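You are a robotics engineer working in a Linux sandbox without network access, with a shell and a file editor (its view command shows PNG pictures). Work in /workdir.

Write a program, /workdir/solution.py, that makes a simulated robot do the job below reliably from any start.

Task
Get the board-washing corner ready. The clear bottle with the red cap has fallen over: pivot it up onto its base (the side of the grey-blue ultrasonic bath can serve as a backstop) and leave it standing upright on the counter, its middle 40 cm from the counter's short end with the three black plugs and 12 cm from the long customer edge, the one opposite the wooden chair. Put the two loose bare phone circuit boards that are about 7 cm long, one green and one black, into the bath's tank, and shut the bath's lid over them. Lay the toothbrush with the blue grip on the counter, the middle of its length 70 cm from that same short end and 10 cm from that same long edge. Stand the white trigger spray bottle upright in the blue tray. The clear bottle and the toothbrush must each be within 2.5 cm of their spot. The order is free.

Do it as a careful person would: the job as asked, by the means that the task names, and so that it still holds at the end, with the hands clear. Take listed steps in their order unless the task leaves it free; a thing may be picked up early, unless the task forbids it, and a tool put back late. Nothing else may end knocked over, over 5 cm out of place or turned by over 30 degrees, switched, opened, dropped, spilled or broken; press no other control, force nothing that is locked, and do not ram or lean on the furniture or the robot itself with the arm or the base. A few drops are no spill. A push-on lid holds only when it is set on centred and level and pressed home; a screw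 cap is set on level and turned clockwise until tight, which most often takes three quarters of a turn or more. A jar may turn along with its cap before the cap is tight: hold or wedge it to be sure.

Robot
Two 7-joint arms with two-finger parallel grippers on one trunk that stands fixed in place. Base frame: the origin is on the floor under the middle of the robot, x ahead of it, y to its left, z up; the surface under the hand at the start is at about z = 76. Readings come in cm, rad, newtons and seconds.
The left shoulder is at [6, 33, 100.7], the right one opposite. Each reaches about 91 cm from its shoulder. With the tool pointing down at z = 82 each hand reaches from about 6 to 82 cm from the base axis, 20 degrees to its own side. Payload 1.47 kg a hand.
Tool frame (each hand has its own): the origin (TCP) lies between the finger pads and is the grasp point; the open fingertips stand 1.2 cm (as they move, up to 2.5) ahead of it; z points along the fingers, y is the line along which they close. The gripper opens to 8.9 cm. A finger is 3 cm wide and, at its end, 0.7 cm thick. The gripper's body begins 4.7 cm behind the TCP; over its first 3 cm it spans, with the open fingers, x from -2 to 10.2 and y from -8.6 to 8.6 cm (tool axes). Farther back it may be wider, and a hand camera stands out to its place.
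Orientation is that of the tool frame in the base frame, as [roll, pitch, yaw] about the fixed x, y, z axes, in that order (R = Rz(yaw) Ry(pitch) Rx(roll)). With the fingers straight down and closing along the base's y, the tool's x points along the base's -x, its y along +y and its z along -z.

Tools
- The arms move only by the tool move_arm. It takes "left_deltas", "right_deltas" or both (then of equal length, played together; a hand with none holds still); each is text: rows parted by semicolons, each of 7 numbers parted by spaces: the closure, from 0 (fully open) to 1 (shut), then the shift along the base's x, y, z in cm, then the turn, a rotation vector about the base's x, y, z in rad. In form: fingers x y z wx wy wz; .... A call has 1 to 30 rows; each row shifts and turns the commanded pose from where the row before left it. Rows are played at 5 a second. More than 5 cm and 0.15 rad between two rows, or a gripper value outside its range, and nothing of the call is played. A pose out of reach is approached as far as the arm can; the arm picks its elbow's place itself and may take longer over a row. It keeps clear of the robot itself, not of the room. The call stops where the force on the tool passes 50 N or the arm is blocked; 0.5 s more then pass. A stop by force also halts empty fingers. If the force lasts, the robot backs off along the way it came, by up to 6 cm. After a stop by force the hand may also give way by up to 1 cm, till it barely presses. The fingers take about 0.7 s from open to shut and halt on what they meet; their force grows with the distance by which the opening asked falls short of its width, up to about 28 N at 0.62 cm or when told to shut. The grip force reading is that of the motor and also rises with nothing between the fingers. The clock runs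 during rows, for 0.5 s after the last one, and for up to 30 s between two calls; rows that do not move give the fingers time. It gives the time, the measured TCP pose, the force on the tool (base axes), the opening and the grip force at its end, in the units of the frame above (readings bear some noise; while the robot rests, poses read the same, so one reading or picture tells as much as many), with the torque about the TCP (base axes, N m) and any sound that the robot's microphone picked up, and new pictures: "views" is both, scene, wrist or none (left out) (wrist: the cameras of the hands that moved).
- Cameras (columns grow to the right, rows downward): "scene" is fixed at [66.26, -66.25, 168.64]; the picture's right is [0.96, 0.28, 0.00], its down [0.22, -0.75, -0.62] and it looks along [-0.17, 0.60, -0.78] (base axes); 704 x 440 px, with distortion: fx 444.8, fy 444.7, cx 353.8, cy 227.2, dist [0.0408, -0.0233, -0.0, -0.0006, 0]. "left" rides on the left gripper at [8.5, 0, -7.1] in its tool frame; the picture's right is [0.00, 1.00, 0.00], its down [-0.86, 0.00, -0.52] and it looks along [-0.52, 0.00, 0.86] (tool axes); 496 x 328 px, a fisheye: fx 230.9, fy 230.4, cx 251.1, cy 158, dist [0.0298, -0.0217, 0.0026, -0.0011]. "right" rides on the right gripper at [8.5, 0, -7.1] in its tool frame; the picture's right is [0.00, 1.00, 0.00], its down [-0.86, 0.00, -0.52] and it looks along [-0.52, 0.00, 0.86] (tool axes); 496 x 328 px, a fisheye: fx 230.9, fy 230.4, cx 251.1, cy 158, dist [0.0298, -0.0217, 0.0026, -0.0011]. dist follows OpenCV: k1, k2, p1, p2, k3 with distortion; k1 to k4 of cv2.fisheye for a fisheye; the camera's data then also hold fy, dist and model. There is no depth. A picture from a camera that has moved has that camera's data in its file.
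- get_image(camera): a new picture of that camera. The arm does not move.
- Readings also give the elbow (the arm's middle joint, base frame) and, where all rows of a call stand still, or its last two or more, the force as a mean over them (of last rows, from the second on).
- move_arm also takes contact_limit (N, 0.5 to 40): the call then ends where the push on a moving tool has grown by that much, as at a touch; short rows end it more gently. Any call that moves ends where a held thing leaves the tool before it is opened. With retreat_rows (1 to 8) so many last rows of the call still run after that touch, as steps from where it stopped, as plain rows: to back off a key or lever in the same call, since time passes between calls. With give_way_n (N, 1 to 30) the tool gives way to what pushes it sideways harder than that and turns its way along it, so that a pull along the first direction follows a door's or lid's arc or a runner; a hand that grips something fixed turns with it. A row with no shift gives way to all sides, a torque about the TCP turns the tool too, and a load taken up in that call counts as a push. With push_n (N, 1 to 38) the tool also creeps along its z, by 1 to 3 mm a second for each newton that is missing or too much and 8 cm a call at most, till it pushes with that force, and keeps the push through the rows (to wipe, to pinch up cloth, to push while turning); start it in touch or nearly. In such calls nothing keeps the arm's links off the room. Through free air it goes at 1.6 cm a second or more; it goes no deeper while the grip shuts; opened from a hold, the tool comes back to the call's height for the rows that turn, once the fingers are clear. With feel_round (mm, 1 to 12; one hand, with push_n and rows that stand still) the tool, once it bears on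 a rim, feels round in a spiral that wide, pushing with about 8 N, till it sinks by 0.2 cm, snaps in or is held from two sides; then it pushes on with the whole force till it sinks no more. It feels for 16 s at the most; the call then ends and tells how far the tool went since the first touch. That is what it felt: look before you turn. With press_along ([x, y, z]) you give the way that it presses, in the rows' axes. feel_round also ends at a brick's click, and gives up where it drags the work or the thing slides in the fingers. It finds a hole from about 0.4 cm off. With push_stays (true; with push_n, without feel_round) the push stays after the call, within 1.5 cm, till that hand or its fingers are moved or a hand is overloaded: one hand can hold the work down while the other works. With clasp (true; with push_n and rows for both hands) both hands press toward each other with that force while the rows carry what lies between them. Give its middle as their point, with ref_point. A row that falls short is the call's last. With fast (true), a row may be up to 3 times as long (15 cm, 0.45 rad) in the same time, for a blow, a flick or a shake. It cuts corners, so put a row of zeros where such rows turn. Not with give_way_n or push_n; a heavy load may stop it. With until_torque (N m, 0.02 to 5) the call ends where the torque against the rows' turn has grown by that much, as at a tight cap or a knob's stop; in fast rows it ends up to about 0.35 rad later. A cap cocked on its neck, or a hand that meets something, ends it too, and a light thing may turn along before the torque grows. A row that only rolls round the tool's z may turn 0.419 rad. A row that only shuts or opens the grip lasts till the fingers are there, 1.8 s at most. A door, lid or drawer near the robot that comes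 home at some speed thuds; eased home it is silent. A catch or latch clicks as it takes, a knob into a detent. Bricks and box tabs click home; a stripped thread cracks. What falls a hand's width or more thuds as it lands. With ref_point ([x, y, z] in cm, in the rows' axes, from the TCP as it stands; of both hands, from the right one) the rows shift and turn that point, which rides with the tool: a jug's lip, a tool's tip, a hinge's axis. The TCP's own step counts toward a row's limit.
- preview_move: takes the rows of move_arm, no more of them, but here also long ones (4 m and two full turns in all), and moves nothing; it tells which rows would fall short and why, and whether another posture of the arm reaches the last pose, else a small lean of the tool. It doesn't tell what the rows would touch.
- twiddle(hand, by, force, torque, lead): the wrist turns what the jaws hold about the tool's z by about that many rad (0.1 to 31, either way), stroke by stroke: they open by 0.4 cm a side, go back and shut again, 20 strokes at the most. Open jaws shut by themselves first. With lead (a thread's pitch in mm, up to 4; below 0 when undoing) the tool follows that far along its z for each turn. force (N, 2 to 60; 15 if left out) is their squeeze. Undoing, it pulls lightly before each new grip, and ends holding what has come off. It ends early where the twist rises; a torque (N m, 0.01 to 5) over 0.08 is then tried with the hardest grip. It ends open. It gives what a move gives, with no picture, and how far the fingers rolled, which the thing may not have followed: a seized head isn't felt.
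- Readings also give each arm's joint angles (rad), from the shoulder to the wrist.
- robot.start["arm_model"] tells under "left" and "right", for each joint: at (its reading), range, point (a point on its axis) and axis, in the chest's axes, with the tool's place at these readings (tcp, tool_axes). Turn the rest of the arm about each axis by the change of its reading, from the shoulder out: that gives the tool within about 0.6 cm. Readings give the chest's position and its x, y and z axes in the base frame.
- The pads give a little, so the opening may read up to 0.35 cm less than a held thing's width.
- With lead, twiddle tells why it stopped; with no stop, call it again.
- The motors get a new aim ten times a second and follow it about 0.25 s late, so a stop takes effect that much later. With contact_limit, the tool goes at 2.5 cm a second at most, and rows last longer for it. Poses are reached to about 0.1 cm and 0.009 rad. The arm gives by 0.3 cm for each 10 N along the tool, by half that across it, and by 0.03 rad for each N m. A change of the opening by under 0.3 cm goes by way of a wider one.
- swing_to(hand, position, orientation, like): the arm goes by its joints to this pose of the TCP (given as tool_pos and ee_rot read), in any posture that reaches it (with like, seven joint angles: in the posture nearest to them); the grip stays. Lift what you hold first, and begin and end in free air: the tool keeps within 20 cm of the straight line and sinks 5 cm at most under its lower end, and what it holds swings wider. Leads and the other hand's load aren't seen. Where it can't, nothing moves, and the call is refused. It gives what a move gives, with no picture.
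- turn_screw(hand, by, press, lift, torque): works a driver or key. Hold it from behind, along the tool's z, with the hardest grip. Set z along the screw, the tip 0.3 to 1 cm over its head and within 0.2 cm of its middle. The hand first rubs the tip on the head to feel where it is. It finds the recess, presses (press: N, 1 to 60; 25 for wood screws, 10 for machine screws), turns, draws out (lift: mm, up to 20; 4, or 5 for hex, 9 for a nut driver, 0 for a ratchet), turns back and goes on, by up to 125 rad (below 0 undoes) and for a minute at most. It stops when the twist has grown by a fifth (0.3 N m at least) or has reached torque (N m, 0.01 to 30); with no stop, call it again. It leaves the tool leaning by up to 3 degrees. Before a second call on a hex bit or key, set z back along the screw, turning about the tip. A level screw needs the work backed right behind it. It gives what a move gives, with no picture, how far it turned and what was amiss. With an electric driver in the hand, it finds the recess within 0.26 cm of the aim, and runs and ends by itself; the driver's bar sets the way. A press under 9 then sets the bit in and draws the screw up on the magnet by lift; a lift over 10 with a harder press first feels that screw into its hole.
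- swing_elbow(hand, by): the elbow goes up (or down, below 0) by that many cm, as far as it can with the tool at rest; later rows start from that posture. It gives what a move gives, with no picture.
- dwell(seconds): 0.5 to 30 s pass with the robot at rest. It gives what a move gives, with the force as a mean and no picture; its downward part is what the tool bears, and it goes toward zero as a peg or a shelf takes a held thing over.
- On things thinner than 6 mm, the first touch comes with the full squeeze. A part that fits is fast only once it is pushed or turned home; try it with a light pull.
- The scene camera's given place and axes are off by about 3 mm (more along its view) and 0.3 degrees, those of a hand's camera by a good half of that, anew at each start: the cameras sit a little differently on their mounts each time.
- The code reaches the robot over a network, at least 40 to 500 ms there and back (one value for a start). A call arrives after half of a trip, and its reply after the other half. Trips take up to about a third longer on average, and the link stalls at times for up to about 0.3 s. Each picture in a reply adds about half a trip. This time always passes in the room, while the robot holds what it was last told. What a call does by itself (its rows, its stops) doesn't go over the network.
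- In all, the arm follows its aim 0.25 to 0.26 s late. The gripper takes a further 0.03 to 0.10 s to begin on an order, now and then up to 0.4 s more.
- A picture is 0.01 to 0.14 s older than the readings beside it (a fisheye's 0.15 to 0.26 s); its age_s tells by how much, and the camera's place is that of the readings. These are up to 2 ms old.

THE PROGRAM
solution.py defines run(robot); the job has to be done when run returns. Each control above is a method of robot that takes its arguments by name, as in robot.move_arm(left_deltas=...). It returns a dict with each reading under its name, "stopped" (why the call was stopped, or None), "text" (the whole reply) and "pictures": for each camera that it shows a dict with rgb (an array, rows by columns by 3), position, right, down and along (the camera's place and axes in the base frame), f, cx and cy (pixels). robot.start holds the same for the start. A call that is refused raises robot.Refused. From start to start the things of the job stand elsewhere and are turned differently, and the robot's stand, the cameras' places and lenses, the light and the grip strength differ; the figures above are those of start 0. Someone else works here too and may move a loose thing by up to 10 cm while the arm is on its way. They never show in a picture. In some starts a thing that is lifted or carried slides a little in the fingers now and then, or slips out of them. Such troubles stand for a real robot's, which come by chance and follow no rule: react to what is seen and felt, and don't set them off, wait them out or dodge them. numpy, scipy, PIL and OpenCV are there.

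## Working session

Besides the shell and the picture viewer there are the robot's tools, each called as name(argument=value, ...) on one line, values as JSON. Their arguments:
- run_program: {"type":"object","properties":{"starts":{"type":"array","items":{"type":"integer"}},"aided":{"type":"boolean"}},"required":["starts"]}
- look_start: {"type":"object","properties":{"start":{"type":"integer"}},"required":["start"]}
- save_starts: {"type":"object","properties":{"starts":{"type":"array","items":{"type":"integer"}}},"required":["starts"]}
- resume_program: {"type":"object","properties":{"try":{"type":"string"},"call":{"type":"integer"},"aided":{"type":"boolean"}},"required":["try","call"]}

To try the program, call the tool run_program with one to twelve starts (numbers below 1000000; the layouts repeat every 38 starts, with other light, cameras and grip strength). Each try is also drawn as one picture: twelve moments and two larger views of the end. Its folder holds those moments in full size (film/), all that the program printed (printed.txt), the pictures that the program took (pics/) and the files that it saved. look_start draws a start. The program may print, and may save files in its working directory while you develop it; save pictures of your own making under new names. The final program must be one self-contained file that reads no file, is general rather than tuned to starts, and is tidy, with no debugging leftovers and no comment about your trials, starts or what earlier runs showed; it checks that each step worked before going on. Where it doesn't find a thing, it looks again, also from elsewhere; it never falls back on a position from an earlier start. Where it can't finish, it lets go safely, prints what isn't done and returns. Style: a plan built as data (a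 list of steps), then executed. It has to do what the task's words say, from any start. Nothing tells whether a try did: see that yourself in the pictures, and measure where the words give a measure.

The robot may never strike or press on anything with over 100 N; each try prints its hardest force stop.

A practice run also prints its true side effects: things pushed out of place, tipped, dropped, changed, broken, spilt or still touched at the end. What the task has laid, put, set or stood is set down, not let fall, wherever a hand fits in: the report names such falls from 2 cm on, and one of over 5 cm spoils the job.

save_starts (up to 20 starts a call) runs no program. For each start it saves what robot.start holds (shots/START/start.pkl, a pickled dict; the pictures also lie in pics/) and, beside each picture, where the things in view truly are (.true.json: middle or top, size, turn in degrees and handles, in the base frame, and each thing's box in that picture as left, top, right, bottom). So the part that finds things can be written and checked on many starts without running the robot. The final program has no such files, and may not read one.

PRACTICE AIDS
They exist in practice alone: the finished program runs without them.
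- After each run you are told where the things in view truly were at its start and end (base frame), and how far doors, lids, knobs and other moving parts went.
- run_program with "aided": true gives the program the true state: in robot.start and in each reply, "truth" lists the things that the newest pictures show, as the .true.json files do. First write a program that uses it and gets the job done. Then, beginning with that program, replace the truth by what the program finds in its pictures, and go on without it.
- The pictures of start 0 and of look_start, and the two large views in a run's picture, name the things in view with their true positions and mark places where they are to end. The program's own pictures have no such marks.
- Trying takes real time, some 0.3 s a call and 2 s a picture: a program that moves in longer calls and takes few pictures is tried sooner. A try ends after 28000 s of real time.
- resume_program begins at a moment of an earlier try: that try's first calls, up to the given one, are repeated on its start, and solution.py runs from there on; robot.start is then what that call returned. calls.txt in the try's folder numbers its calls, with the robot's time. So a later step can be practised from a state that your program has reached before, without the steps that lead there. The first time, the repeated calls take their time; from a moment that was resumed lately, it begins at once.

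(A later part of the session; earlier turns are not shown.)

```bash
cd /workdir; ls; ls runs | tail -20; wc -l src/*.py solution.py
```

```text
dev
pics
runs
shots
solution.py
src
start0
v
015_start94
015_start98
016_start115
016_start117
016_start125
016_start132
016_start136
016_start146
017_start154
017_start156
017_start158
017_start159
017_start161
017_start164
017_start165
017_start167
017_start168
017_start169
017_start171
017_start172
   115 src/10_geometry.py
   161 src/20_shapes.py
   241 src/30_planning.py
   320 src/35_options.py
   109 src/40_rig.py
   395 src/50_vision.py
   422 src/70_job.py
    56 src/80_plan.py
  1819 solution.py
  3638 total
```

```bash
cd /workdir; cat src/40_rig.py
```

```text
# ----------------------------------------------------------------------------------- the robot


class Rig:
    """The robot, commanded by poses."""

    def __init__(self, robot):
        self.robot, self.readings = robot, dict(robot.start)
        chest = Pose(np.array(robot.start["chest position"]), np.array(robot.start["chest axes"]).T)
        self.arms = {hand: Arm(robot.start["arm_model"][hand], chest) for hand in HANDS}
        self.opening = dict.fromkeys(HANDS, WIDEST)

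    def call(self, control, **arguments):
        try:
            return getattr(self.robot, control)(**arguments)
        except self.robot.Refused as refusal:
            raise Trouble(f"{control} was refused: {refusal}") from refusal

    def read(self, hand, name):
        return np.array(self.readings[f"{hand}_{name}"], float)

    def pose(self, hand):
        return Pose(self.read(hand, "tool_pos"), Rotation.from_euler("xyz", self.read(hand, "ee_rot")).as_matrix())

    def holds(self, hand, grip):
        return abs(self.read(hand, "grip_width") - grip.width) < 0.55

    def load(self, hand):
        """The weight that the hand bears at rest."""
        return -self.play(hand, np.zeros((3, 6)))[f"{hand}_mean force"][2]

    def rows(self, hand, steps, openings):
        rows = np.column_stack([np.clip(1 - np.array(openings) / WIDEST, 0, 1), steps])
        return {f"{hand}_deltas": "; ".join(" ".join(f"{value:.4f}" for value in row) for row in rows)}

    def play(self, hand, steps, openings=None, **options):
        """Plays rows of shift and turn, with the opening kept or given for each row."""
        openings = openings or [self.opening[hand]] * len(steps)
        self.opening[hand] = openings[-1]
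        reply = self.call("move_arm", **self.rows(hand, steps, openings), **options)
        self.readings.update(reply)
        return reply

    def can_follow(self, route):
        poses = [self.pose(route.hand), *route.poses]
        steps = [np.concatenate(a.offset(b)) for a, b in zip(poses, poses[1:])]
        reply = self.call("preview_move", **self.rows(route.hand, steps, [self.opening[route.hand]] * len(steps)))
        return "would fall short" not in reply["text"]

    def move(self, hand, poses, pace=3.0, limit=None):
        """Follows straight lines through the poses; with a force limit, tells whether a touch ended it."""
        start = self.pose(hand)
        points, axes = between([start, *poses], pace, min(0.12, 0.07 * pace))
        before = np.concatenate([[start.R], axes[:-1]])
        spins = Rotation.from_matrix(axes @ before.transpose(0, 2, 1)).as_rotvec()
        steps = np.vstack([np.hstack([np.diff(points, axis=0, prepend=[start.p]), spins]), np.zeros(6)])
        guard = {"contact_limit": limit} if limit else {}
        for first in range(0, len(steps), 30):
            stopped = self.play(hand, steps[first:first + 30], **guard)["stopped"]
            if stopped and limit and "as was asked" in stopped:
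                return True
            if stopped:
                raise Trouble(f"the {hand} arm {stopped}")
        if not self.pose(hand).near(poses[-1], 1.2, 5):
            raise Trouble(f"the {hand} arm fell short of its pose")
        return False

    def swing(self, hand, pose, posture):
        angles = Rotation.from_matrix(pose.R).as_euler("xyz")
        reply = self.call("swing_to", hand=hand, position=pose.p.tolist(), orientation=angles.tolist(),
                          like=posture.tolist())
        self.readings.update(reply)
        if reply["stopped"]:
            raise Trouble(f"the {hand} arm {reply['stopped']}")

    def open(self, hand, opening):
        if abs(opening - self.opening[hand]) > 0.05:
            self.play(hand, np.zeros((2, 6)), [opening] * 2)

    def squeeze(self, hand, grip):
        """Shuts the fingers on a thing; the hand draws back as much as the fingertips advance."""
        openings = np.linspace(self.opening[hand], grip.width, 4)
        steps = np.zeros((6, 6))
        if grip.footing:
            steps[:3, :3] = -np.diff(fingertip(openings))[:, None] * self.pose(hand).R[:, 2] + grip.press / 3 * -UP
        self.play(hand, steps, [*openings[1:], *[max(0.0, grip.width - 1.2)] * 3])

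    def body(self):
        """Spheres that fill both arms and hands."""
        rows = []
        for hand, arm in self.arms.items():
            joints = arm.forward(self.read(hand, "joint angles")[None])[2][0]
            links = np.vstack([np.linspace(a, b, 10) for a, b in zip(joints[[0, 3, 4]], joints[[3, 4, 6]])])
            opening = round(float(self.read(hand, "grip_width")), 1)
            palm_edge = np.linspace((2.05, -4.2, -5.7, 1), (2.05, 4.2, -5.7, 1), 15)
            gripper = np.vstack([finger_spheres(opening), palm_spheres(opening), palm_edge])
            gripper[:, :3] = self.pose(hand).at(gripper[:, :3])
            rows += [np.column_stack([links, np.full(len(links), 7.0)]), gripper]
        return np.vstack(rows)

    def views(self):
        return [View(picture, self.body()) for picture in self.readings["pictures"].values()]

    def look(self, hand):
        """Lets the hand come to rest and takes pictures from it and from the scene camera."""
        self.play(hand, np.zeros((2, 6)), views="both")
        return self.views()
```

```bash
cd /workdir; cat src/70_job.py src/80_plan.py
```

```text
# ------------------------------------------------------------------------------------- the job

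THINGS = ("bath", "bottle", "tray", "sprayer", "brush", *BOARDS)
USUAL_AREAS = {"bath": (24, -28), "bottle": (16, -30), "green board": (14, -20), "black board": (14, -20),
               "tray": (20, -62), "brush": (30, -66), "sprayer": (14, -100)}
SEARCH_AREAS = ((8, -32), (30, -16), (10, -50), (40, -34), (30, -66), (8, -76), (20, -96), (12, -120))


class NoWay(Trouble):
    """Something is in the way, so trying again at once won't help."""


def aim(way):
    """Where an option or a route meets its thing."""
    return way.legs["reach"].poses[-1].p


class Job:
    """What is known of the things on the counter, and the skills that handle them."""

    def __init__(self, robot):
        self.rig = Rig(robot)
        self.views = self.rig.views()
        self.things = {"robot": Pose(np.zeros(3), np.eye(3))}   # the last known poses
        self.doubts = {}                    # how far off they may be; a lost thing has no entry
        self.misses = defaultdict(list)     # for each thing, the routes that ended in a failed grasp
        self.parked = set()
        self.lid_shut = False

    # ---- getting about

    def planner(self, **checks):
        rig = self.rig
        return Planner(rig.arms, {hand: rig.pose(hand) for hand in HANDS},
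                       {hand: rig.read(hand, "joint angles") for hand in HANDS}, Solids(self.things), **checks)

    def rise(self, hand):
        """Brings the hand up to where it can swing."""
        rig, pose = self.rig, self.rig.pose(hand)
        if pose.p[2] < SAFE_HEIGHT - 2:
            route = self.planner().onward(ways_up(rig.arms[hand], pose, rig.opening[hand]), hand)
            if route:
                rig.move(hand, route.legs["rise"].poses)
            elif rig.move(hand, [pose.raised(8), rig.arms[hand].above(pose)], limit=10):
                raise Trouble(f"the {hand} hand met something on its way up")

    def park(self, hand):
        if hand not in self.parked:
            arm = self.rig.arms[hand]
            side = np.sign(arm.shoulder[1])
            pose = Pose(np.array([26, side * 60, SAFE_HEIGHT + 4]), downward(side * 50))
            postures = arm.postures(pose)
            self.rise(hand)
            self.rig.swing(hand, pose, postures[np.argmin(np.abs(postures[:, 2]))])
            self.parked.add(hand)

    def go(self, route):
        """Brings the route's hand to its first pose, with the other arm out of the way."""
        hand = route.hand
        for other in set(HANDS) - {hand}:
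            self.park(other)
        self.parked.discard(hand)
        if route.swing is not None:
            self.rise(hand)
            self.rig.swing(hand, self.rig.arms[hand].above(route.poses[0]), route.swing)
        self.rig.open(hand, route.legs["look"].opening)
        self.rig.move(hand, [route.poses[0]])

    # ---- looking

    def believe(self, name, pose, doubt):
        self.things[name], self.doubts[name] = pose, doubt
        if name == "counter":
            self.things["fixtures"] = self.things["clutter"] = pose
        if name == "bath":
            self.things["lid"] = lid_pose(pose, LID_OPEN)

    def notice(self, wanted=None, held=None):
        """Updates the things that the newest views show, and returns their names."""
        seen = set()
        for name in THINGS:
            if name == held or self.in_tank(name) or (name == "bath" and self.lid_shut):
                continue
            sighting, worth_a_search = None, True
            if name in self.doubts:
                sighting, worth_a_search = track(name, self.views, self.things, self.doubts[name])
            if not sighting and (worth_a_search or name == wanted):
                sighting = detect(name, self.views, self.things)
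            if sighting:
                self.believe(name, sighting.pose, sighting.doubt)
                seen.add(name)
        return seen

    def look(self, hand, wanted=None, held=None):
        self.views = self.rig.look(hand)
        return self.notice(wanted, held)

    def take_views(self, options):
        """Takes pictures from one of these poses; tells whether one could be reached."""
        route = self.planner().fresh(options)
        if route:
            self.go(route)
            self.views = self.rig.look(route.hand)
        return bool(route)

    def search(self, name):
        """Looks for a thing where it was, then along the counter, and for a board lastly in the tank."""
        counter, last = self.things["counter"], self.things.get(name)
        places = counter.at([(*area, 0) for area in (USUAL_AREAS[name], *SEARCH_AREAS)])
        stations = [top_views(place, counter) for place in sorted(places, key=partial(apart, last.p if last else places[0]))]
        if last:
            stations.insert(0, side_views(last) if name == "sprayer" else top_views(last.p, counter))
        for options in stations:
            if self.take_views(options) and name in self.notice(name) and self.doubts[name] < 1.3:
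                return
        self.doubts.pop(name, None)
        if name in BOARDS and last and self.take_views(tank_views(self.things["bath"])):
            if uppermost_in_tank(self.views, self.things) == name:
                self.believe(name, self.things["bath"].raised(TANK_FLOOR), 3.0)
                raise Trouble(f"the {name} has fallen into the tank")
        raise NoWay(f"the {name} is not to be seen")

    def survey(self):
        """Finds the counter and the bath, and whatever lies about."""
        stations = [views_of(np.array([45, y, TOP]), (0, 30, -30), (23, 35)) for y in (30, 0, -30)]
        while not (sighting := find_counter(self.views)):
            if not stations:
                raise NoWay("the counter is not to be seen")
            self.take_views(stations.pop(0))
        self.believe("counter", sighting.pose, 3.0)
        self.notice()
        for area in ((12, -18), (20, -64), (10, -100)):
            counter = self.things["counter"]
            if self.take_views(top_views(counter.at((*area, 0)), counter)):
                sighting = track("counter", self.views, self.things, self.doubts["counter"])[0]
                if sighting and sighting.doubt < self.doubts["counter"]:
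                    self.believe("counter", sighting.pose, sighting.doubt)
                self.notice()
        if self.doubts.get("bath", np.inf) > 1.5:
            self.search("bath")

    def close_in(self, name, options):
        """Moves up to a thing, and returns a route planned on what is seen from there."""
        rig, misses = self.rig, self.misses[name]
        starts = [(miss.hand, miss.poses[0]) for miss in misses]
        dead_ends = [(hand, start) for hand, start in starts if sum(start.near(pose, 2.5, 10) for _, pose in starts) > 1]

        def weighed():
            for option in options():
                option.cost += 5 * sum(apart(aim(option), aim(miss)) < 1.5 for miss in misses)
                yield option

        for _ in range(6):
            if name not in self.doubts:
                self.search(name)
            route = self.planner().fresh(weighed(), dead_ends)
            if not route:
                raise NoWay(f"no free way to handle the {name} was found")
            self.go(route)
            hand = route.hand
            if name not in self.look(hand, name) or self.doubts[name] > 1.3:
                dead_ends.append((hand, rig.pose(hand)))
                self.search(name)
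                continue
            nearby = [option for option in weighed() if option.poses[0].near(rig.pose(hand), 2.5, 10)]
            route = self.planner(approve=rig.can_follow).onward(nearby, hand)
            if route:
                rig.open(hand, route.legs["look"].opening)
                rig.move(hand, [route.poses[0]])
                return route
            dead_ends.append((hand, rig.pose(hand)))
        raise NoWay(f"the hand could not be brought up to the {name}")

    # ---- handling

    def touch_down(self, hand, goal, slack):
        """Lowers the fingertips gently; tells whether they met something within the slack of the goal's height."""
        early = self.rig.move(hand, [goal.raised(slack + 0.45)], pace=1.5, limit=3)
        met = not early and self.rig.move(hand, [goal.raised(-0.8)], pace=0.2, limit=3)
        return met and self.rig.pose(hand).p[2] < goal.p[2] + slack

    def grasp(self, name, route):
        """Takes hold of the thing, and returns its pose in the tool frame."""
        rig, hand, reach = self.rig, route.hand, route.legs["reach"]
        grip, goal = reach.grip, reach.poses[-1]
        reached = self.touch_down(hand, goal, grip.footing) if grip.footing else not rig.move(hand, [goal], 1.5, 3)
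        if reached:
            rig.squeeze(hand, grip)
        if not (reached and rig.holds(hand, grip)):
            self.misses[name].append(route)
            self.let_go(hand, grip.opening, [route.poses[0]])
            raise Trouble(f"the fingers did not get hold of the {name}")
        return reach.held

    def carry(self, name, hand, grip, poses, pace=2.0, limit=None):
        touched = self.rig.move(hand, poses, pace, limit)
        if not self.rig.holds(hand, grip):
            raise Trouble(f"the {name} slipped from the fingers")
        return touched

    def set_down(self, name, hand, grip, poses):
        """Lowers the held thing through the poses until it rests; returns how far over the last one."""
        end = poses[-1]
        if not (self.carry(name, hand, grip, [*poses[:-1], end.raised(0.6)], 1.0, 3.5)
                or self.carry(name, hand, grip, [end.raised(-1.5)], 0.25, 3.5)):
            raise Trouble(f"the {name} found no support")
        return self.rig.pose(hand).p[2] - end.p[2]

    def let_go(self, hand, opening, poses):
        self.rig.open(hand, opening)
        self.rig.move(hand, poses, pace=1.5)

    def bring(self, name, route, grip, trail):
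        """Lifts and carries the held thing, noting the way; a heavy one must keep its weight on the hand."""
        rig, hand = self.rig, route.hand
        stretches = [(pose, 1.0, None) for pose in route.legs["lift"].poses]
        stretches += [(pose, 2.0, 0.7 * grip.weight) for pose in route.legs["carry"].poses]
        for pose, pace, limit in stretches:
            if self.carry(name, hand, grip, [pose], pace, limit) or (grip.weight and rig.load(hand) < grip.weight / 2):
                raise Trouble(f"the {name} has slid down in the fingers or met something")
            trail.append(pose)

    def give_up(self, name, hand, grip, held, trail, lift=2.0):
        """Sets the thing down on a free place, if it is still held, and lets go; it must be found anew."""
        rig = self.rig
        rig.play(hand, np.zeros((6, 6)))
        with suppress(Trouble):
            if rig.holds(hand, grip):
                way, down = way_back(name, grip, held, [*trail, rig.pose(hand)], Solids(self.things))
                if len(way) > 1:
                    self.carry(name, hand, grip, [pose.raised(lift) for pose in way], pace=1.5)
                self.set_down(name, hand, grip, [down])
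        with suppress(Trouble):
            if rig.holds(hand, grip):
                rig.move(hand, [rig.pose(hand).raised(-30)], pace=1.0, limit=1.5)
        pose = rig.pose(hand).times(held)
        self.things[name] = Pose(np.array([*pose.p[:2], self.things[name].p[2]]), pose.R)
        del self.doubts[name]
        self.let_go(hand, grip.opening, [rig.pose(hand).raised(5)])

    def transfer(self, name, options):
        """Picks a thing up, carries it over its goal, looks once more, and sets it down."""
        rig, route = self.rig, self.close_in(name, options)
        hand, reach = route.hand, route.legs["reach"]
        held, grip = self.grasp(name, route), reach.grip
        trail = [rig.pose(hand)]
        try:
            self.bring(name, route, grip, trail)
            before, self.views = dict(self.things), rig.look(hand)
            self.things[name] = rig.pose(hand).times(held)
            seen = self.notice(held=name)
            self.things[name] = before[name]
            if any(other not in before or not self.things[other].near(before[other], 0.6, 180) for other in seen):
                route = self.planner().onward(reach.onward(rig.pose(hand)), hand)
                if not route:
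                    raise Trouble(f"the place for the {name} is no longer free")
                self.bring(name, route, grip, trail)
            if self.set_down(name, hand, grip, route.legs["lower"].poses) > 2.0:
                raise Trouble(f"the {name} met something before it was down")
        except Trouble:
            if rig.pose(hand).near(trail[0], 3.5, 180):
                self.misses[name].append(route)
            self.give_up(name, hand, grip, held, trail)
            raise
        self.believe(name, rig.pose(hand).times(held), 0.9)
        self.let_go(hand, route.legs["leave"].opening, route.legs["leave"].poses)
        self.confirm(name, hand)

    def confirm(self, name, hand):
        """Looks where a thing that was just handled has come to rest."""
        if name not in self.look(hand, name) and not self.in_tank(name):
            self.search(name)

    # ---- skills

    def first_possible(self, name, *skills):
        """Uses the first of the skills that finds a way."""
        for skill in skills:
            try:
                return skill()
            except NoWay:
                if skill is skills[-1] or name not in self.doubts:
                    raise

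    def lay_brush(self):
        self.first_possible("brush", lambda: self.transfer("brush", lambda: brush_options(self.things)),
                            lambda: self.drag("brush", lambda: brush_drags(self.things)))

    def put_board(self, name):
        self.transfer(name, lambda: tank_options(self.things, name))

    def put_free_board(self, name):
        if name not in self.things:
            raise NoWay(f"the {name} is not in sight yet")
        self.put_board(name)

    def drag(self, name, options):
        rig, route = self.rig, self.close_in(name, options)
        hand, goal, end = route.hand, route.legs["reach"].poses[-1], route.legs["drag"].poses[-1]
        rig.open(hand, 0)
        if self.touch_down(hand, goal, 0.55):
            rig.move(hand, [end.raised(rig.pose(hand).p[2] - goal.p[2] - 0.1)], pace=0.6, limit=12)
            self.believe(name, self.things[name].shifted((rig.pose(hand).p - goal.p) * [1, 1, 0]), 2.0)
        else:
            self.misses[name].append(route)
        rig.move(hand, [rig.pose(hand).backed(LOOK_BACK)])
        rig.open(hand, WIDEST)
        self.confirm(name, hand)

    def free_and_put_board(self, name):
        """Puts a board into the tank or, where there is no room for that, first moves it to a freer place."""
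        self.first_possible(name, lambda: self.put_board(name),
                            lambda: self.transfer(name, lambda: shift_options(self.things, name)),
                            lambda: self.drag(name, lambda: board_drags(self.things, name)))

    def pivot_bottle(self):
        """Holds the cap and pivots the bottle, whose base bears lightly on the counter all the way."""
        rig, route = self.rig, self.close_in("bottle", self.pivot_options)
        hand, arc = route.hand, route.legs["raise"].poses + route.legs["pivot"].poses
        held = self.grasp("bottle", route)
        sag, trail = 0.2, [rig.pose(hand)]
        try:
            for poses in (arc[i:i + 2] for i in range(0, len(arc), 2)):
                self.carry("bottle", hand, CAP_GRIP, [pose.raised(-sag) for pose in poses], pace=1.2)
                trail += poses
                borne = CAP_GRIP.weight - rig.load(hand)
                sag += 0.15 if borne < 0.7 else -np.clip((borne - 3) / 35, 0, 0.5)
        except Trouble:
            self.give_up("bottle", hand, CAP_GRIP, held, trail, lift=0.0)
            raise
        self.believe("bottle", level(rig.pose(hand).at(held.p)), 0.9)
        self.let_go(hand, CAP_GRIP.opening, route.legs["leave"].poses)
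        self.confirm("bottle", hand)

    def pivot_options(self):
        if self.bottle_stands():
            raise Trouble("the bottle is standing already")
        return pivot_options(self.things)

    def move_bottle(self, options):
        def while_standing():
            if not self.bottle_stands():
                raise NoWay("the bottle is not standing")
            return options()
        self.transfer("bottle", while_standing)

    def clear_bottle_from_boards(self):
        boards = [name for name in BOARDS if name in self.things and not self.in_tank(name)]
        self.move_bottle(lambda: aside_options(self.things, boards) if boards else spot_options(self.things))

    def place_bottle(self):
        self.move_bottle(lambda: spot_options(self.things))

    def shut_lid(self):
        """Pushes the lid over and presses it lightly, to feel that it lies on the rim."""
        if not all(map(self.in_tank, BOARDS)):
            raise NoWay("a board is still outside the tank")
        self.take_views(tank_views(self.things["bath"]))
        self.notice("bath")
        rig, route = self.rig, self.planner().fresh(lid_options(self.things))
        if not route:
            raise NoWay("no free way to the lid was found")
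        self.go(route)
        hand, arc = route.hand, route.legs["push"].poses
        try:
            if rig.move(hand, [*route.legs["reach"].poses, *arc[:-1]], pace=1.0, limit=12):
                raise Trouble("the lid resisted")
            met = rig.move(hand, [arc[-1].raised(-1.0)], pace=0.2, limit=5)
            self.lid_shut = met and abs(rig.pose(hand).p[2] - arc[-1].p[2]) < 0.5
        finally:
            rig.move(hand, [rig.pose(hand).backed(LOOK_BACK)])
        if self.lid_shut:
            self.things["lid"] = lid_pose(self.things["bath"], 0)
        self.look(hand)

    def stand_sprayer(self):
        self.search("tray")
        self.search("sprayer")
        self.transfer("sprayer", lambda: sprayer_options(self.things))

    def inspect(self):
        """Looks over the places where things were left."""
        counter = self.things["counter"]
        if self.take_views(top_views(counter.at((14, -56, 0)), counter)):
            self.notice()

    def withdraw(self):
        for hand in HANDS:
            self.park(hand)

    # ---- checks

    def knows(self, *names):
        return all(name in self.doubts for name in names)

    def on_spot(self, name, spot):
        return self.knows(name) and apart(self.things[name].p, self.things["counter"].at(spot)) < 1.7

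    def in_tank(self, name):
        if name not in BOARDS or not self.knows(name, "bath"):
            return False
        x, y, z = self.things["bath"].local(self.things[name].p)
        return abs(x) < 3.8 and abs(y) < 6.5 and z > TANK_FLOOR - 1

    def bottle_stands(self):
        return self.knows("bottle") and self.things["bottle"].R[2, 2] > 0.95

    def bottle_on_spot(self):
        return self.bottle_stands() and self.on_spot("bottle", BOTTLE_SPOT)

    def bottle_clear_of_boards(self):
        return all(self.in_tank(name) or (apart(self.things[name].p, self.things["bottle"].p) > 14
                                          if self.knows(name, "bottle") else self.bottle_on_spot())
                   for name in BOARDS)

    def sprayer_in_tray(self):
        if not self.knows("sprayer", "tray"):
            return False
        u, v, _ = self.things["tray"].local(self.things["sprayer"].p)
        return abs(u) < 2.8 and abs(v) < 1.8


# ------------------------------------------------------------------------------------ the plan


class Step(NamedTuple):
    what: str
    do: Callable
    done: Callable
    asked: bool = True                      # False for a step that only eases a later one


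SURVEY = Step("find the counter and the bath", Job.survey, lambda job: job.knows("counter", "bath"))
PLAN = [
    *(Step(f"put the {name} into the tank if it lies free",
           partial(Job.put_free_board, name=name), partial(Job.in_tank, name=name), asked=False) for name in BOARDS),
    Step("pivot the bottle up onto its base", Job.pivot_bottle, Job.bottle_stands),
    Step("stand the bottle clear of the boards", Job.clear_bottle_from_boards, Job.bottle_clear_of_boards, asked=False),
    *(Step(f"put the {name} into the tank",
           partial(Job.free_and_put_board, name=name), partial(Job.in_tank, name=name)) for name in BOARDS),
    Step("stand the bottle on its spot", Job.place_bottle, Job.bottle_on_spot),
    Step("shut the lid", Job.shut_lid, lambda job: job.lid_shut),
    Step("lay the toothbrush on its spot", Job.lay_brush, lambda job: job.on_spot("brush", BRUSH_SPOT)),
    Step("stand the spray bottle in the tray", Job.stand_sprayer, Job.sprayer_in_tray),
]
ROUNDS = 3
TRIES = 4


def attempt(what, action):
    """Runs an action; tells whether another try at once could help."""
    try:
        action()
    except Trouble as trouble:
        print(f"{what}: {trouble}")
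        return not isinstance(trouble, NoWay)
    return True


def carry_out(step, job):
    for _ in range(TRIES):
        if step.done(job) or not attempt(step.what, partial(step.do, job)):
            break
    return step.done(job)


def run(robot):
    job = Job(robot)
    undone = [step for step in PLAN if step.asked]
    for _ in range(ROUNDS if carry_out(SURVEY, job) else 0):
        for step in PLAN:
            carry_out(step, job)
        attempt("inspect the work", job.inspect)
        undone = [step for step in PLAN if step.asked and not step.done(job)]
        if not undone:
            break
    attempt("draw the arms back", job.withdraw)
    print("Not done: " + "; ".join(step.what for step in undone) if undone else "All steps are done.")
```

```bash
cd /workdir; cat src/30_planning.py; cat src/10_geometry.py
```

```text
# ------------------------------------------------------------------------------------ planning

SAFE_HEIGHT = TOP + 38.0                    # the TCP clears everything on the counter here
LEAST_GAP = 0.15


class Arm:
    """Kinematics of one arm, for many postures at once."""

    def __init__(self, model, chest):
        self.zero = np.array(model["at"])
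        self.low, self.high = np.array(model["range"]).T
        self.points = chest.at(model["point"])
        self.axes = unit(np.array(model["axis"]) @ chest.R.T)
        self.tool = chest.times(Pose(np.array(model["tcp"]), np.array(model["tool_axes"]).T))
        self.cross = np.array([np.cross(np.eye(3), axis) for axis in self.axes])
        self.shoulder, elbow, wrist = self.points[[0, 3, 4]]
        self.span = np.linalg.norm(elbow - self.shoulder) + np.linalg.norm(wrist - elbow)
        self.wrist = self.tool.local(wrist)

    def forward(self, joints):
        """TCP, tool axes, and a point and the axis of each joint."""
        angle = (joints - self.zero)[..., None, None]
        turns = np.eye(3) + np.sin(angle) * self.cross + (1 - np.cos(angle)) * (self.cross @ self.cross)
        R, shift = np.tile(np.eye(3), (len(joints), 1, 1)), 0.0
        points, axes = np.empty((2, len(joints), 7, 3))
        for j in range(7):
            points[:, j], axes[:, j] = R @ self.points[j] + shift, R @ self.axes[j]
            R = R @ turns[:, j]
            shift = points[:, j] - R @ self.points[j]
        return R @ self.tool.p + shift, R @ self.tool.R, points, axes

    def solve(self, joints, point, tool_axes, rounds):
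        """Least joint motion toward a pose, as the arm itself makes it; also tells which arrived."""
        for _ in range(rounds):
            tcp, R, points, axes = self.forward(joints)
            spin = Rotation.from_matrix(tool_axes @ R.transpose(0, 2, 1)).as_rotvec()
            error = np.hstack([(point - tcp) / 30, spin])
            J = np.concatenate([np.cross(axes, tcp[:, None] - points) / 30, axes], 2)
            step = (J @ np.linalg.solve(J.transpose(0, 2, 1) @ J + 3e-4 * np.eye(6), error[..., None]))[..., 0]
            joints = joints + step / np.maximum(1, np.abs(step).max(1, keepdims=True) / 0.4)
        return joints, np.linalg.norm(error, axis=1) < 0.005

    def reaches(self, pose):
        x, y, z = pose.local(self.shoulder)
        return np.hypot(np.hypot(x, y) - np.hypot(*self.wrist[:2]), z - self.wrist[2]) < self.span - 0.3

    def postures(self, pose):
        """Elbow-up postures that reach the pose."""
        facing = np.radians(heading(pose.p - self.shoulder)) * self.axes[0, 2]
        seeds = np.array([[facing + swivel, 0.2, -swivel, 1.6, 0, 1.3, roll]
                          for swivel in (-0.9, 0, 0.9) for roll in (-2.1, 0, 2.1)])
        joints, arrived = self.solve(seeds, pose.p, pose.R, 20)
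        return (joints[arrived] + np.pi) % (2 * np.pi) - np.pi

    def comfort(self, joints, solids, without, cramped):
        """Above zero where a posture is usable, and higher the more room it leaves."""
        margin, most_folded, least_bent = (0.1, 2.92, -1.0) if cramped else (0.2, 2.68, 0.35)
        to_limit = np.minimum(joints - self.low, self.high - joints).min(1) - margin
        elbow = np.minimum(joints[:, 3] - 0.62, most_folded - joints[:, 3]) * 4
        wrist = np.minimum(joints[:, 5] - least_bent, 2.75 - joints[:, 5]) * 2
        points = self.forward(joints)[2]
        forearm = np.linspace(points[:, 3], points[:, 4], 8)[1:]
        room = (solids.gaps(forearm, without).min(0) - 7) / 5
        elbow_up = (points[:, 3, 2] - self.shoulder[2] + 2) / 25
        return np.min([to_limit, elbow, wrist, room, elbow_up], axis=0)

    def above(self, pose):
        """A pose at the safe height near this one, from which the arm can swing."""
        out = (pose.p - self.shoulder) * [1, 1, 0]
        place = self.shoulder + unit(out) * np.clip(np.linalg.norm(out), 30, 52)
        lean = np.cross(pose.R[:, 2], -UP)
        upright = Rotation.from_rotvec(lean * max(0, 1 - 0.3 / (np.linalg.norm(lean) + 1e-9))).as_matrix()
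        return Pose(np.array([place[0], place[1], SAFE_HEIGHT]), upright @ pose.R)


@dataclass
class Leg:
    """A stretch of motion in straight lines through poses."""
    poses: list
    opening: float
    touches: tuple = ()                     # things that the fingers and the load may touch
    carries: str = ""                       # the thing in the hand
    load: np.ndarray = None                 # its spheres in the tool frame
    room: float = 1.5                       # clearance wished for
    grip: tuple = None                      # how the fingers shut at its end
    held: Pose = None                       # the thing's pose in the tool frame after that
    onward: Callable = None                 # the ways to go on from a pose with the thing held

    def clearance(self, start, solids):
        points, axes = between([start, *self.poses], 1.5, 0.1)
        front = finger_spheres(self.opening)
        if self.load is not None:
            front = np.vstack([front, self.load])
        return min(solids.clearance(front, points, axes, (self.carries, "counter", *self.touches)),
                   solids.clearance(palm_spheres(self.opening), points, axes, (self.carries,)))


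@dataclass
class Option:
    """One way to do a stage of a step; `then` yields the ways to do the next stage."""
    cost: float
    legs: dict
    then: Callable = None

    @property
    def poses(self):
        return [pose for leg in self.legs.values() for pose in leg.poses]


@dataclass
class Route:
    """Track of postures through some legs; each row of the arrays is one way to begin."""
    joints: np.ndarray
    comfort: np.ndarray
    first: np.ndarray                       # the posture to swing to, or NaN to go on from here
    legs: dict = field(default_factory=dict)
    hand: str = ""

    def extended(self, arm, poses, rate):
        joints, comfort, trail = self.joints, self.comfort, []
        if not len(joints):
            return self
        for point, axes in zip(*between(poses, 4.0, 0.2)):
            after, arrived = arm.solve(joints, point, axes, 4)
            comfort = np.where(arrived & (np.abs(after - joints).max(1) < 0.7), comfort, -1)
            joints = after
            trail.append(after)
            if comfort.max() < 0:
                break
        comfort = np.minimum(comfort, rate(np.vstack(trail)).reshape(len(trail), -1).min(0))
        usable = comfort > 0
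        return Route(joints[usable], comfort[usable], self.first[usable], self.legs, self.hand)

    @property
    def poses(self):
        return [pose for leg in self.legs.values() for pose in leg.poses]

    @property
    def swing(self):
        """The posture to swing to first, or None if the arm can go on from where it is."""
        direct = np.isnan(self.first[:, 0])
        twisted = np.abs(np.nan_to_num(self.first[:, 2]))
        best = np.argmax(np.minimum(self.comfort, 0.6) + 0.45 * direct - 0.1 * twisted)
        return None if direct[best] else self.first[best]


class Planner:
    """Searches options, cheapest first, for one that an arm can follow clear of everything."""

    def __init__(self, arms, poses, joints, solids, approve=lambda route: True):
        self.arms, self.poses, self.joints, self.solids, self.approve = arms, poses, joints, solids, approve
        self.effort = 0                     # tracks that may still be tried
        self.cramped = False                # whether postures near the joints' ends will do

    def fresh(self, options, avoid=()):
        """A route for either hand, which may begin with a swing; `avoid` holds hands with first poses."""
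        entries = [(self.strain(hand, option.poses[0]), hand, option) for option in options for hand in HANDS
                   if not any(hand == other and option.poses[0].near(pose, 2.5, 10) for other, pose in avoid)]
        return self.search(lambda: self.cheapest(entries, self.lead_in))

    def onward(self, options, hand):
        """A route that goes straight on from where the hand is."""
        options = list(options)
        return self.search(lambda: self.follow_up(options, self.here(hand), self.poses[hand]))

    def search(self, plan):
        for cramped in (False, True):
            self.cramped, self.effort = cramped, 600
            if route := plan():
                return route
        return None

    def track(self, route, poses, carried=()):
        arm = self.arms[route.hand]
        return route.extended(arm, poses, lambda joints: arm.comfort(joints, self.solids, carried, self.cramped))

    def follow_up(self, options, route, end):
        return self.cheapest([(0, route.hand, option) for option in options], lambda *_: route, end)

    def here(self, hand):
        return Route(self.joints[hand][None], np.ones(1), np.full((1, 7), np.nan), hand=hand)

    def strain(self, hand, start):
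        """Favours the nearer arm, and a way that begins where the hand already is."""
        return 0.1 * abs(apart(start.p, self.arms[hand].shoulder) - 45) - 1.5 * start.near(self.poses[hand], 12, 25)

    def lead_in(self, hand, option):
        """The ways to reach the option's first pose: straight from here, or from a swing above it."""
        arm, leg = self.arms[hand], option.legs["look"]
        start, high = leg.poses[0], arm.above(leg.poses[0])
        postures = arm.postures(high)
        swung = Route(postures, np.ones(len(postures)), postures, hand=hand)
        ways = [(self.here(hand), self.poses[hand]), (swung, high)]
        needed = min(2.5, leg.clearance(start, self.solids) - 0.5)
        routes = [self.track(route, [origin, start]) for route, origin in ways
                  if leg.clearance(origin, self.solids) > needed]
        if routes:
            return Route(*(np.concatenate([getattr(route, name) for route in routes])
                           for name in ("joints", "comfort", "first")), hand=hand)
        return None

    def penalty(self, option, start):
        """The cost of passing close to things, or None if the option would touch one."""
        total = 0.0
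        for leg in option.legs.values():
            gap = leg.clearance(start, self.solids)
            if gap < LEAST_GAP:
                return None
            total += 6 * max(0, leg.room - gap)
            start = leg.poses[-1]
        return total

    def cheapest(self, entries, begin, end=None):
        queue = [(extra + option.cost, i, False, hand, option) for i, (extra, hand, option) in enumerate(entries)]
        heapq.heapify(queue)
        while queue and self.effort > 0:
            cost, i, weighed, hand, option = heapq.heappop(queue)
            arm, poses = self.arms[hand], option.poses
            start = poses[0] if end is None else end
            if not weighed:
                penalty = self.penalty(option, start) if all(map(arm.reaches, poses)) else None
                if penalty is not None:
                    heapq.heappush(queue, (cost + penalty, i, True, hand, option))
                continue
            self.effort -= 1
            route = begin(hand, option)
            carried = tuple(leg.carries for leg in option.legs.values())
            route = route and self.track(route, [start, *poses], carried)
            if not route or not len(route.joints):
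                continue
            route.legs = {**route.legs, **option.legs}
            if option.then:
                route = self.follow_up(option.then(), route, poses[-1])
            elif not self.approve(route):
                route, self.effort = None, self.effort - 60
            if route:
                return route
        return None


"""Get the board-washing corner ready.

PLAN, at the end of the file, lists the steps. Each step finds its thing in the pictures, searches
for a way that the arm can follow clear of everything else, looks again from close by, acts, and
checks the result. Lengths are in cm and angles in degrees unless a name says otherwise.
"""
import heapq
from collections import defaultdict
from contextlib import suppress
from dataclasses import dataclass, field
from functools import cache, partial
from itertools import product
from operator import attrgetter, itemgetter
from typing import Callable, NamedTuple

import cv2
import numpy as np
from scipy.spatial.transform import Rotation

# ------------------------------------------------------------------------------------ geometry

X, Y, UP = np.eye(3)
TOP = 76.0                                  # height of the counter
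HANDS = ("left", "right")


class Trouble(Exception):
    """A step can't go on as planned."""


def unit(vector):
    return vector / np.linalg.norm(vector, axis=-1, keepdims=True)


def turn(axis, degrees):
    return Rotation.from_rotvec(np.radians(degrees) * np.asarray(axis, float)).as_matrix()


def heading(vector):
    return np.degrees(np.arctan2(vector[1], vector[0]))


def wrapped(degrees):
    return (degrees + 180) % 360 - 180


def apart(a, b):
    """Level distance between points."""
    return np.linalg.norm((np.asarray(a) - b)[..., :2], axis=-1)


class Pose(NamedTuple):
    p: np.ndarray
    R: np.ndarray

    @property
    def yaw(self):
        return heading(self.R[:, 0])

    def at(self, local):
        return self.p + np.asarray(local, float) @ self.R.T

    def local(self, points):
        return (np.asarray(points, float) - self.p) @ self.R

    def times(self, other):
        return Pose(self.at(other.p), self.R @ other.R)

    def inverse(self):
        return Pose(-self.p @ self.R, self.R.T)

    def shifted(self, shift):
        return Pose(self.p + shift, self.R)

    def raised(self, by):
        return self.shifted(by * UP)

    def backed(self, by):
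        return self.shifted(-by * self.R[:, 2])

    def offset(self, other):
        """Shift and rotation vector (rad) that lead from this pose to the other."""
        return other.p - self.p, Rotation.from_matrix(other.R @ self.R.T).as_rotvec()

    def toward(self, other, part):
        shift, spin = self.offset(other)
        return Pose(self.p + part * shift, Rotation.from_rotvec(part * spin).as_matrix() @ self.R)

    def near(self, other, cm, degrees):
        shift, spin = self.offset(other)
        return np.linalg.norm(shift) < cm and np.linalg.norm(spin) < np.radians(degrees)


def level(point, yaw=0.0):
    """The pose of a thing that rests on the counter under the point."""
    return Pose(np.array([point[0], point[1], TOP]), turn(UP, yaw))


def downward(yaw, pitch=0.0, roll=0.0):
    """Tool axes with the camera side toward yaw; pitch leans the fingertips toward that side."""
    return turn(UP, yaw) @ turn(X, roll) @ turn(Y, -pitch) @ np.diag([1.0, -1.0, -1.0])


def between(poses, step, step_rad):
    """Positions and axes along the straight lines through the poses, without the first."""
    points, axes = [], []
    for a, b in zip(poses, poses[1:]):
        shift, spin = a.offset(b)
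        count = int(max(np.linalg.norm(shift) / step, np.linalg.norm(spin) / step_rad)) + 1
        part = np.arange(1, count + 1)[:, None] / count
        points.append(a.p + part * shift)
        axes.append(Rotation.from_rotvec(part * spin).as_matrix() @ a.R)
    return np.concatenate(points), np.concatenate(axes)
```

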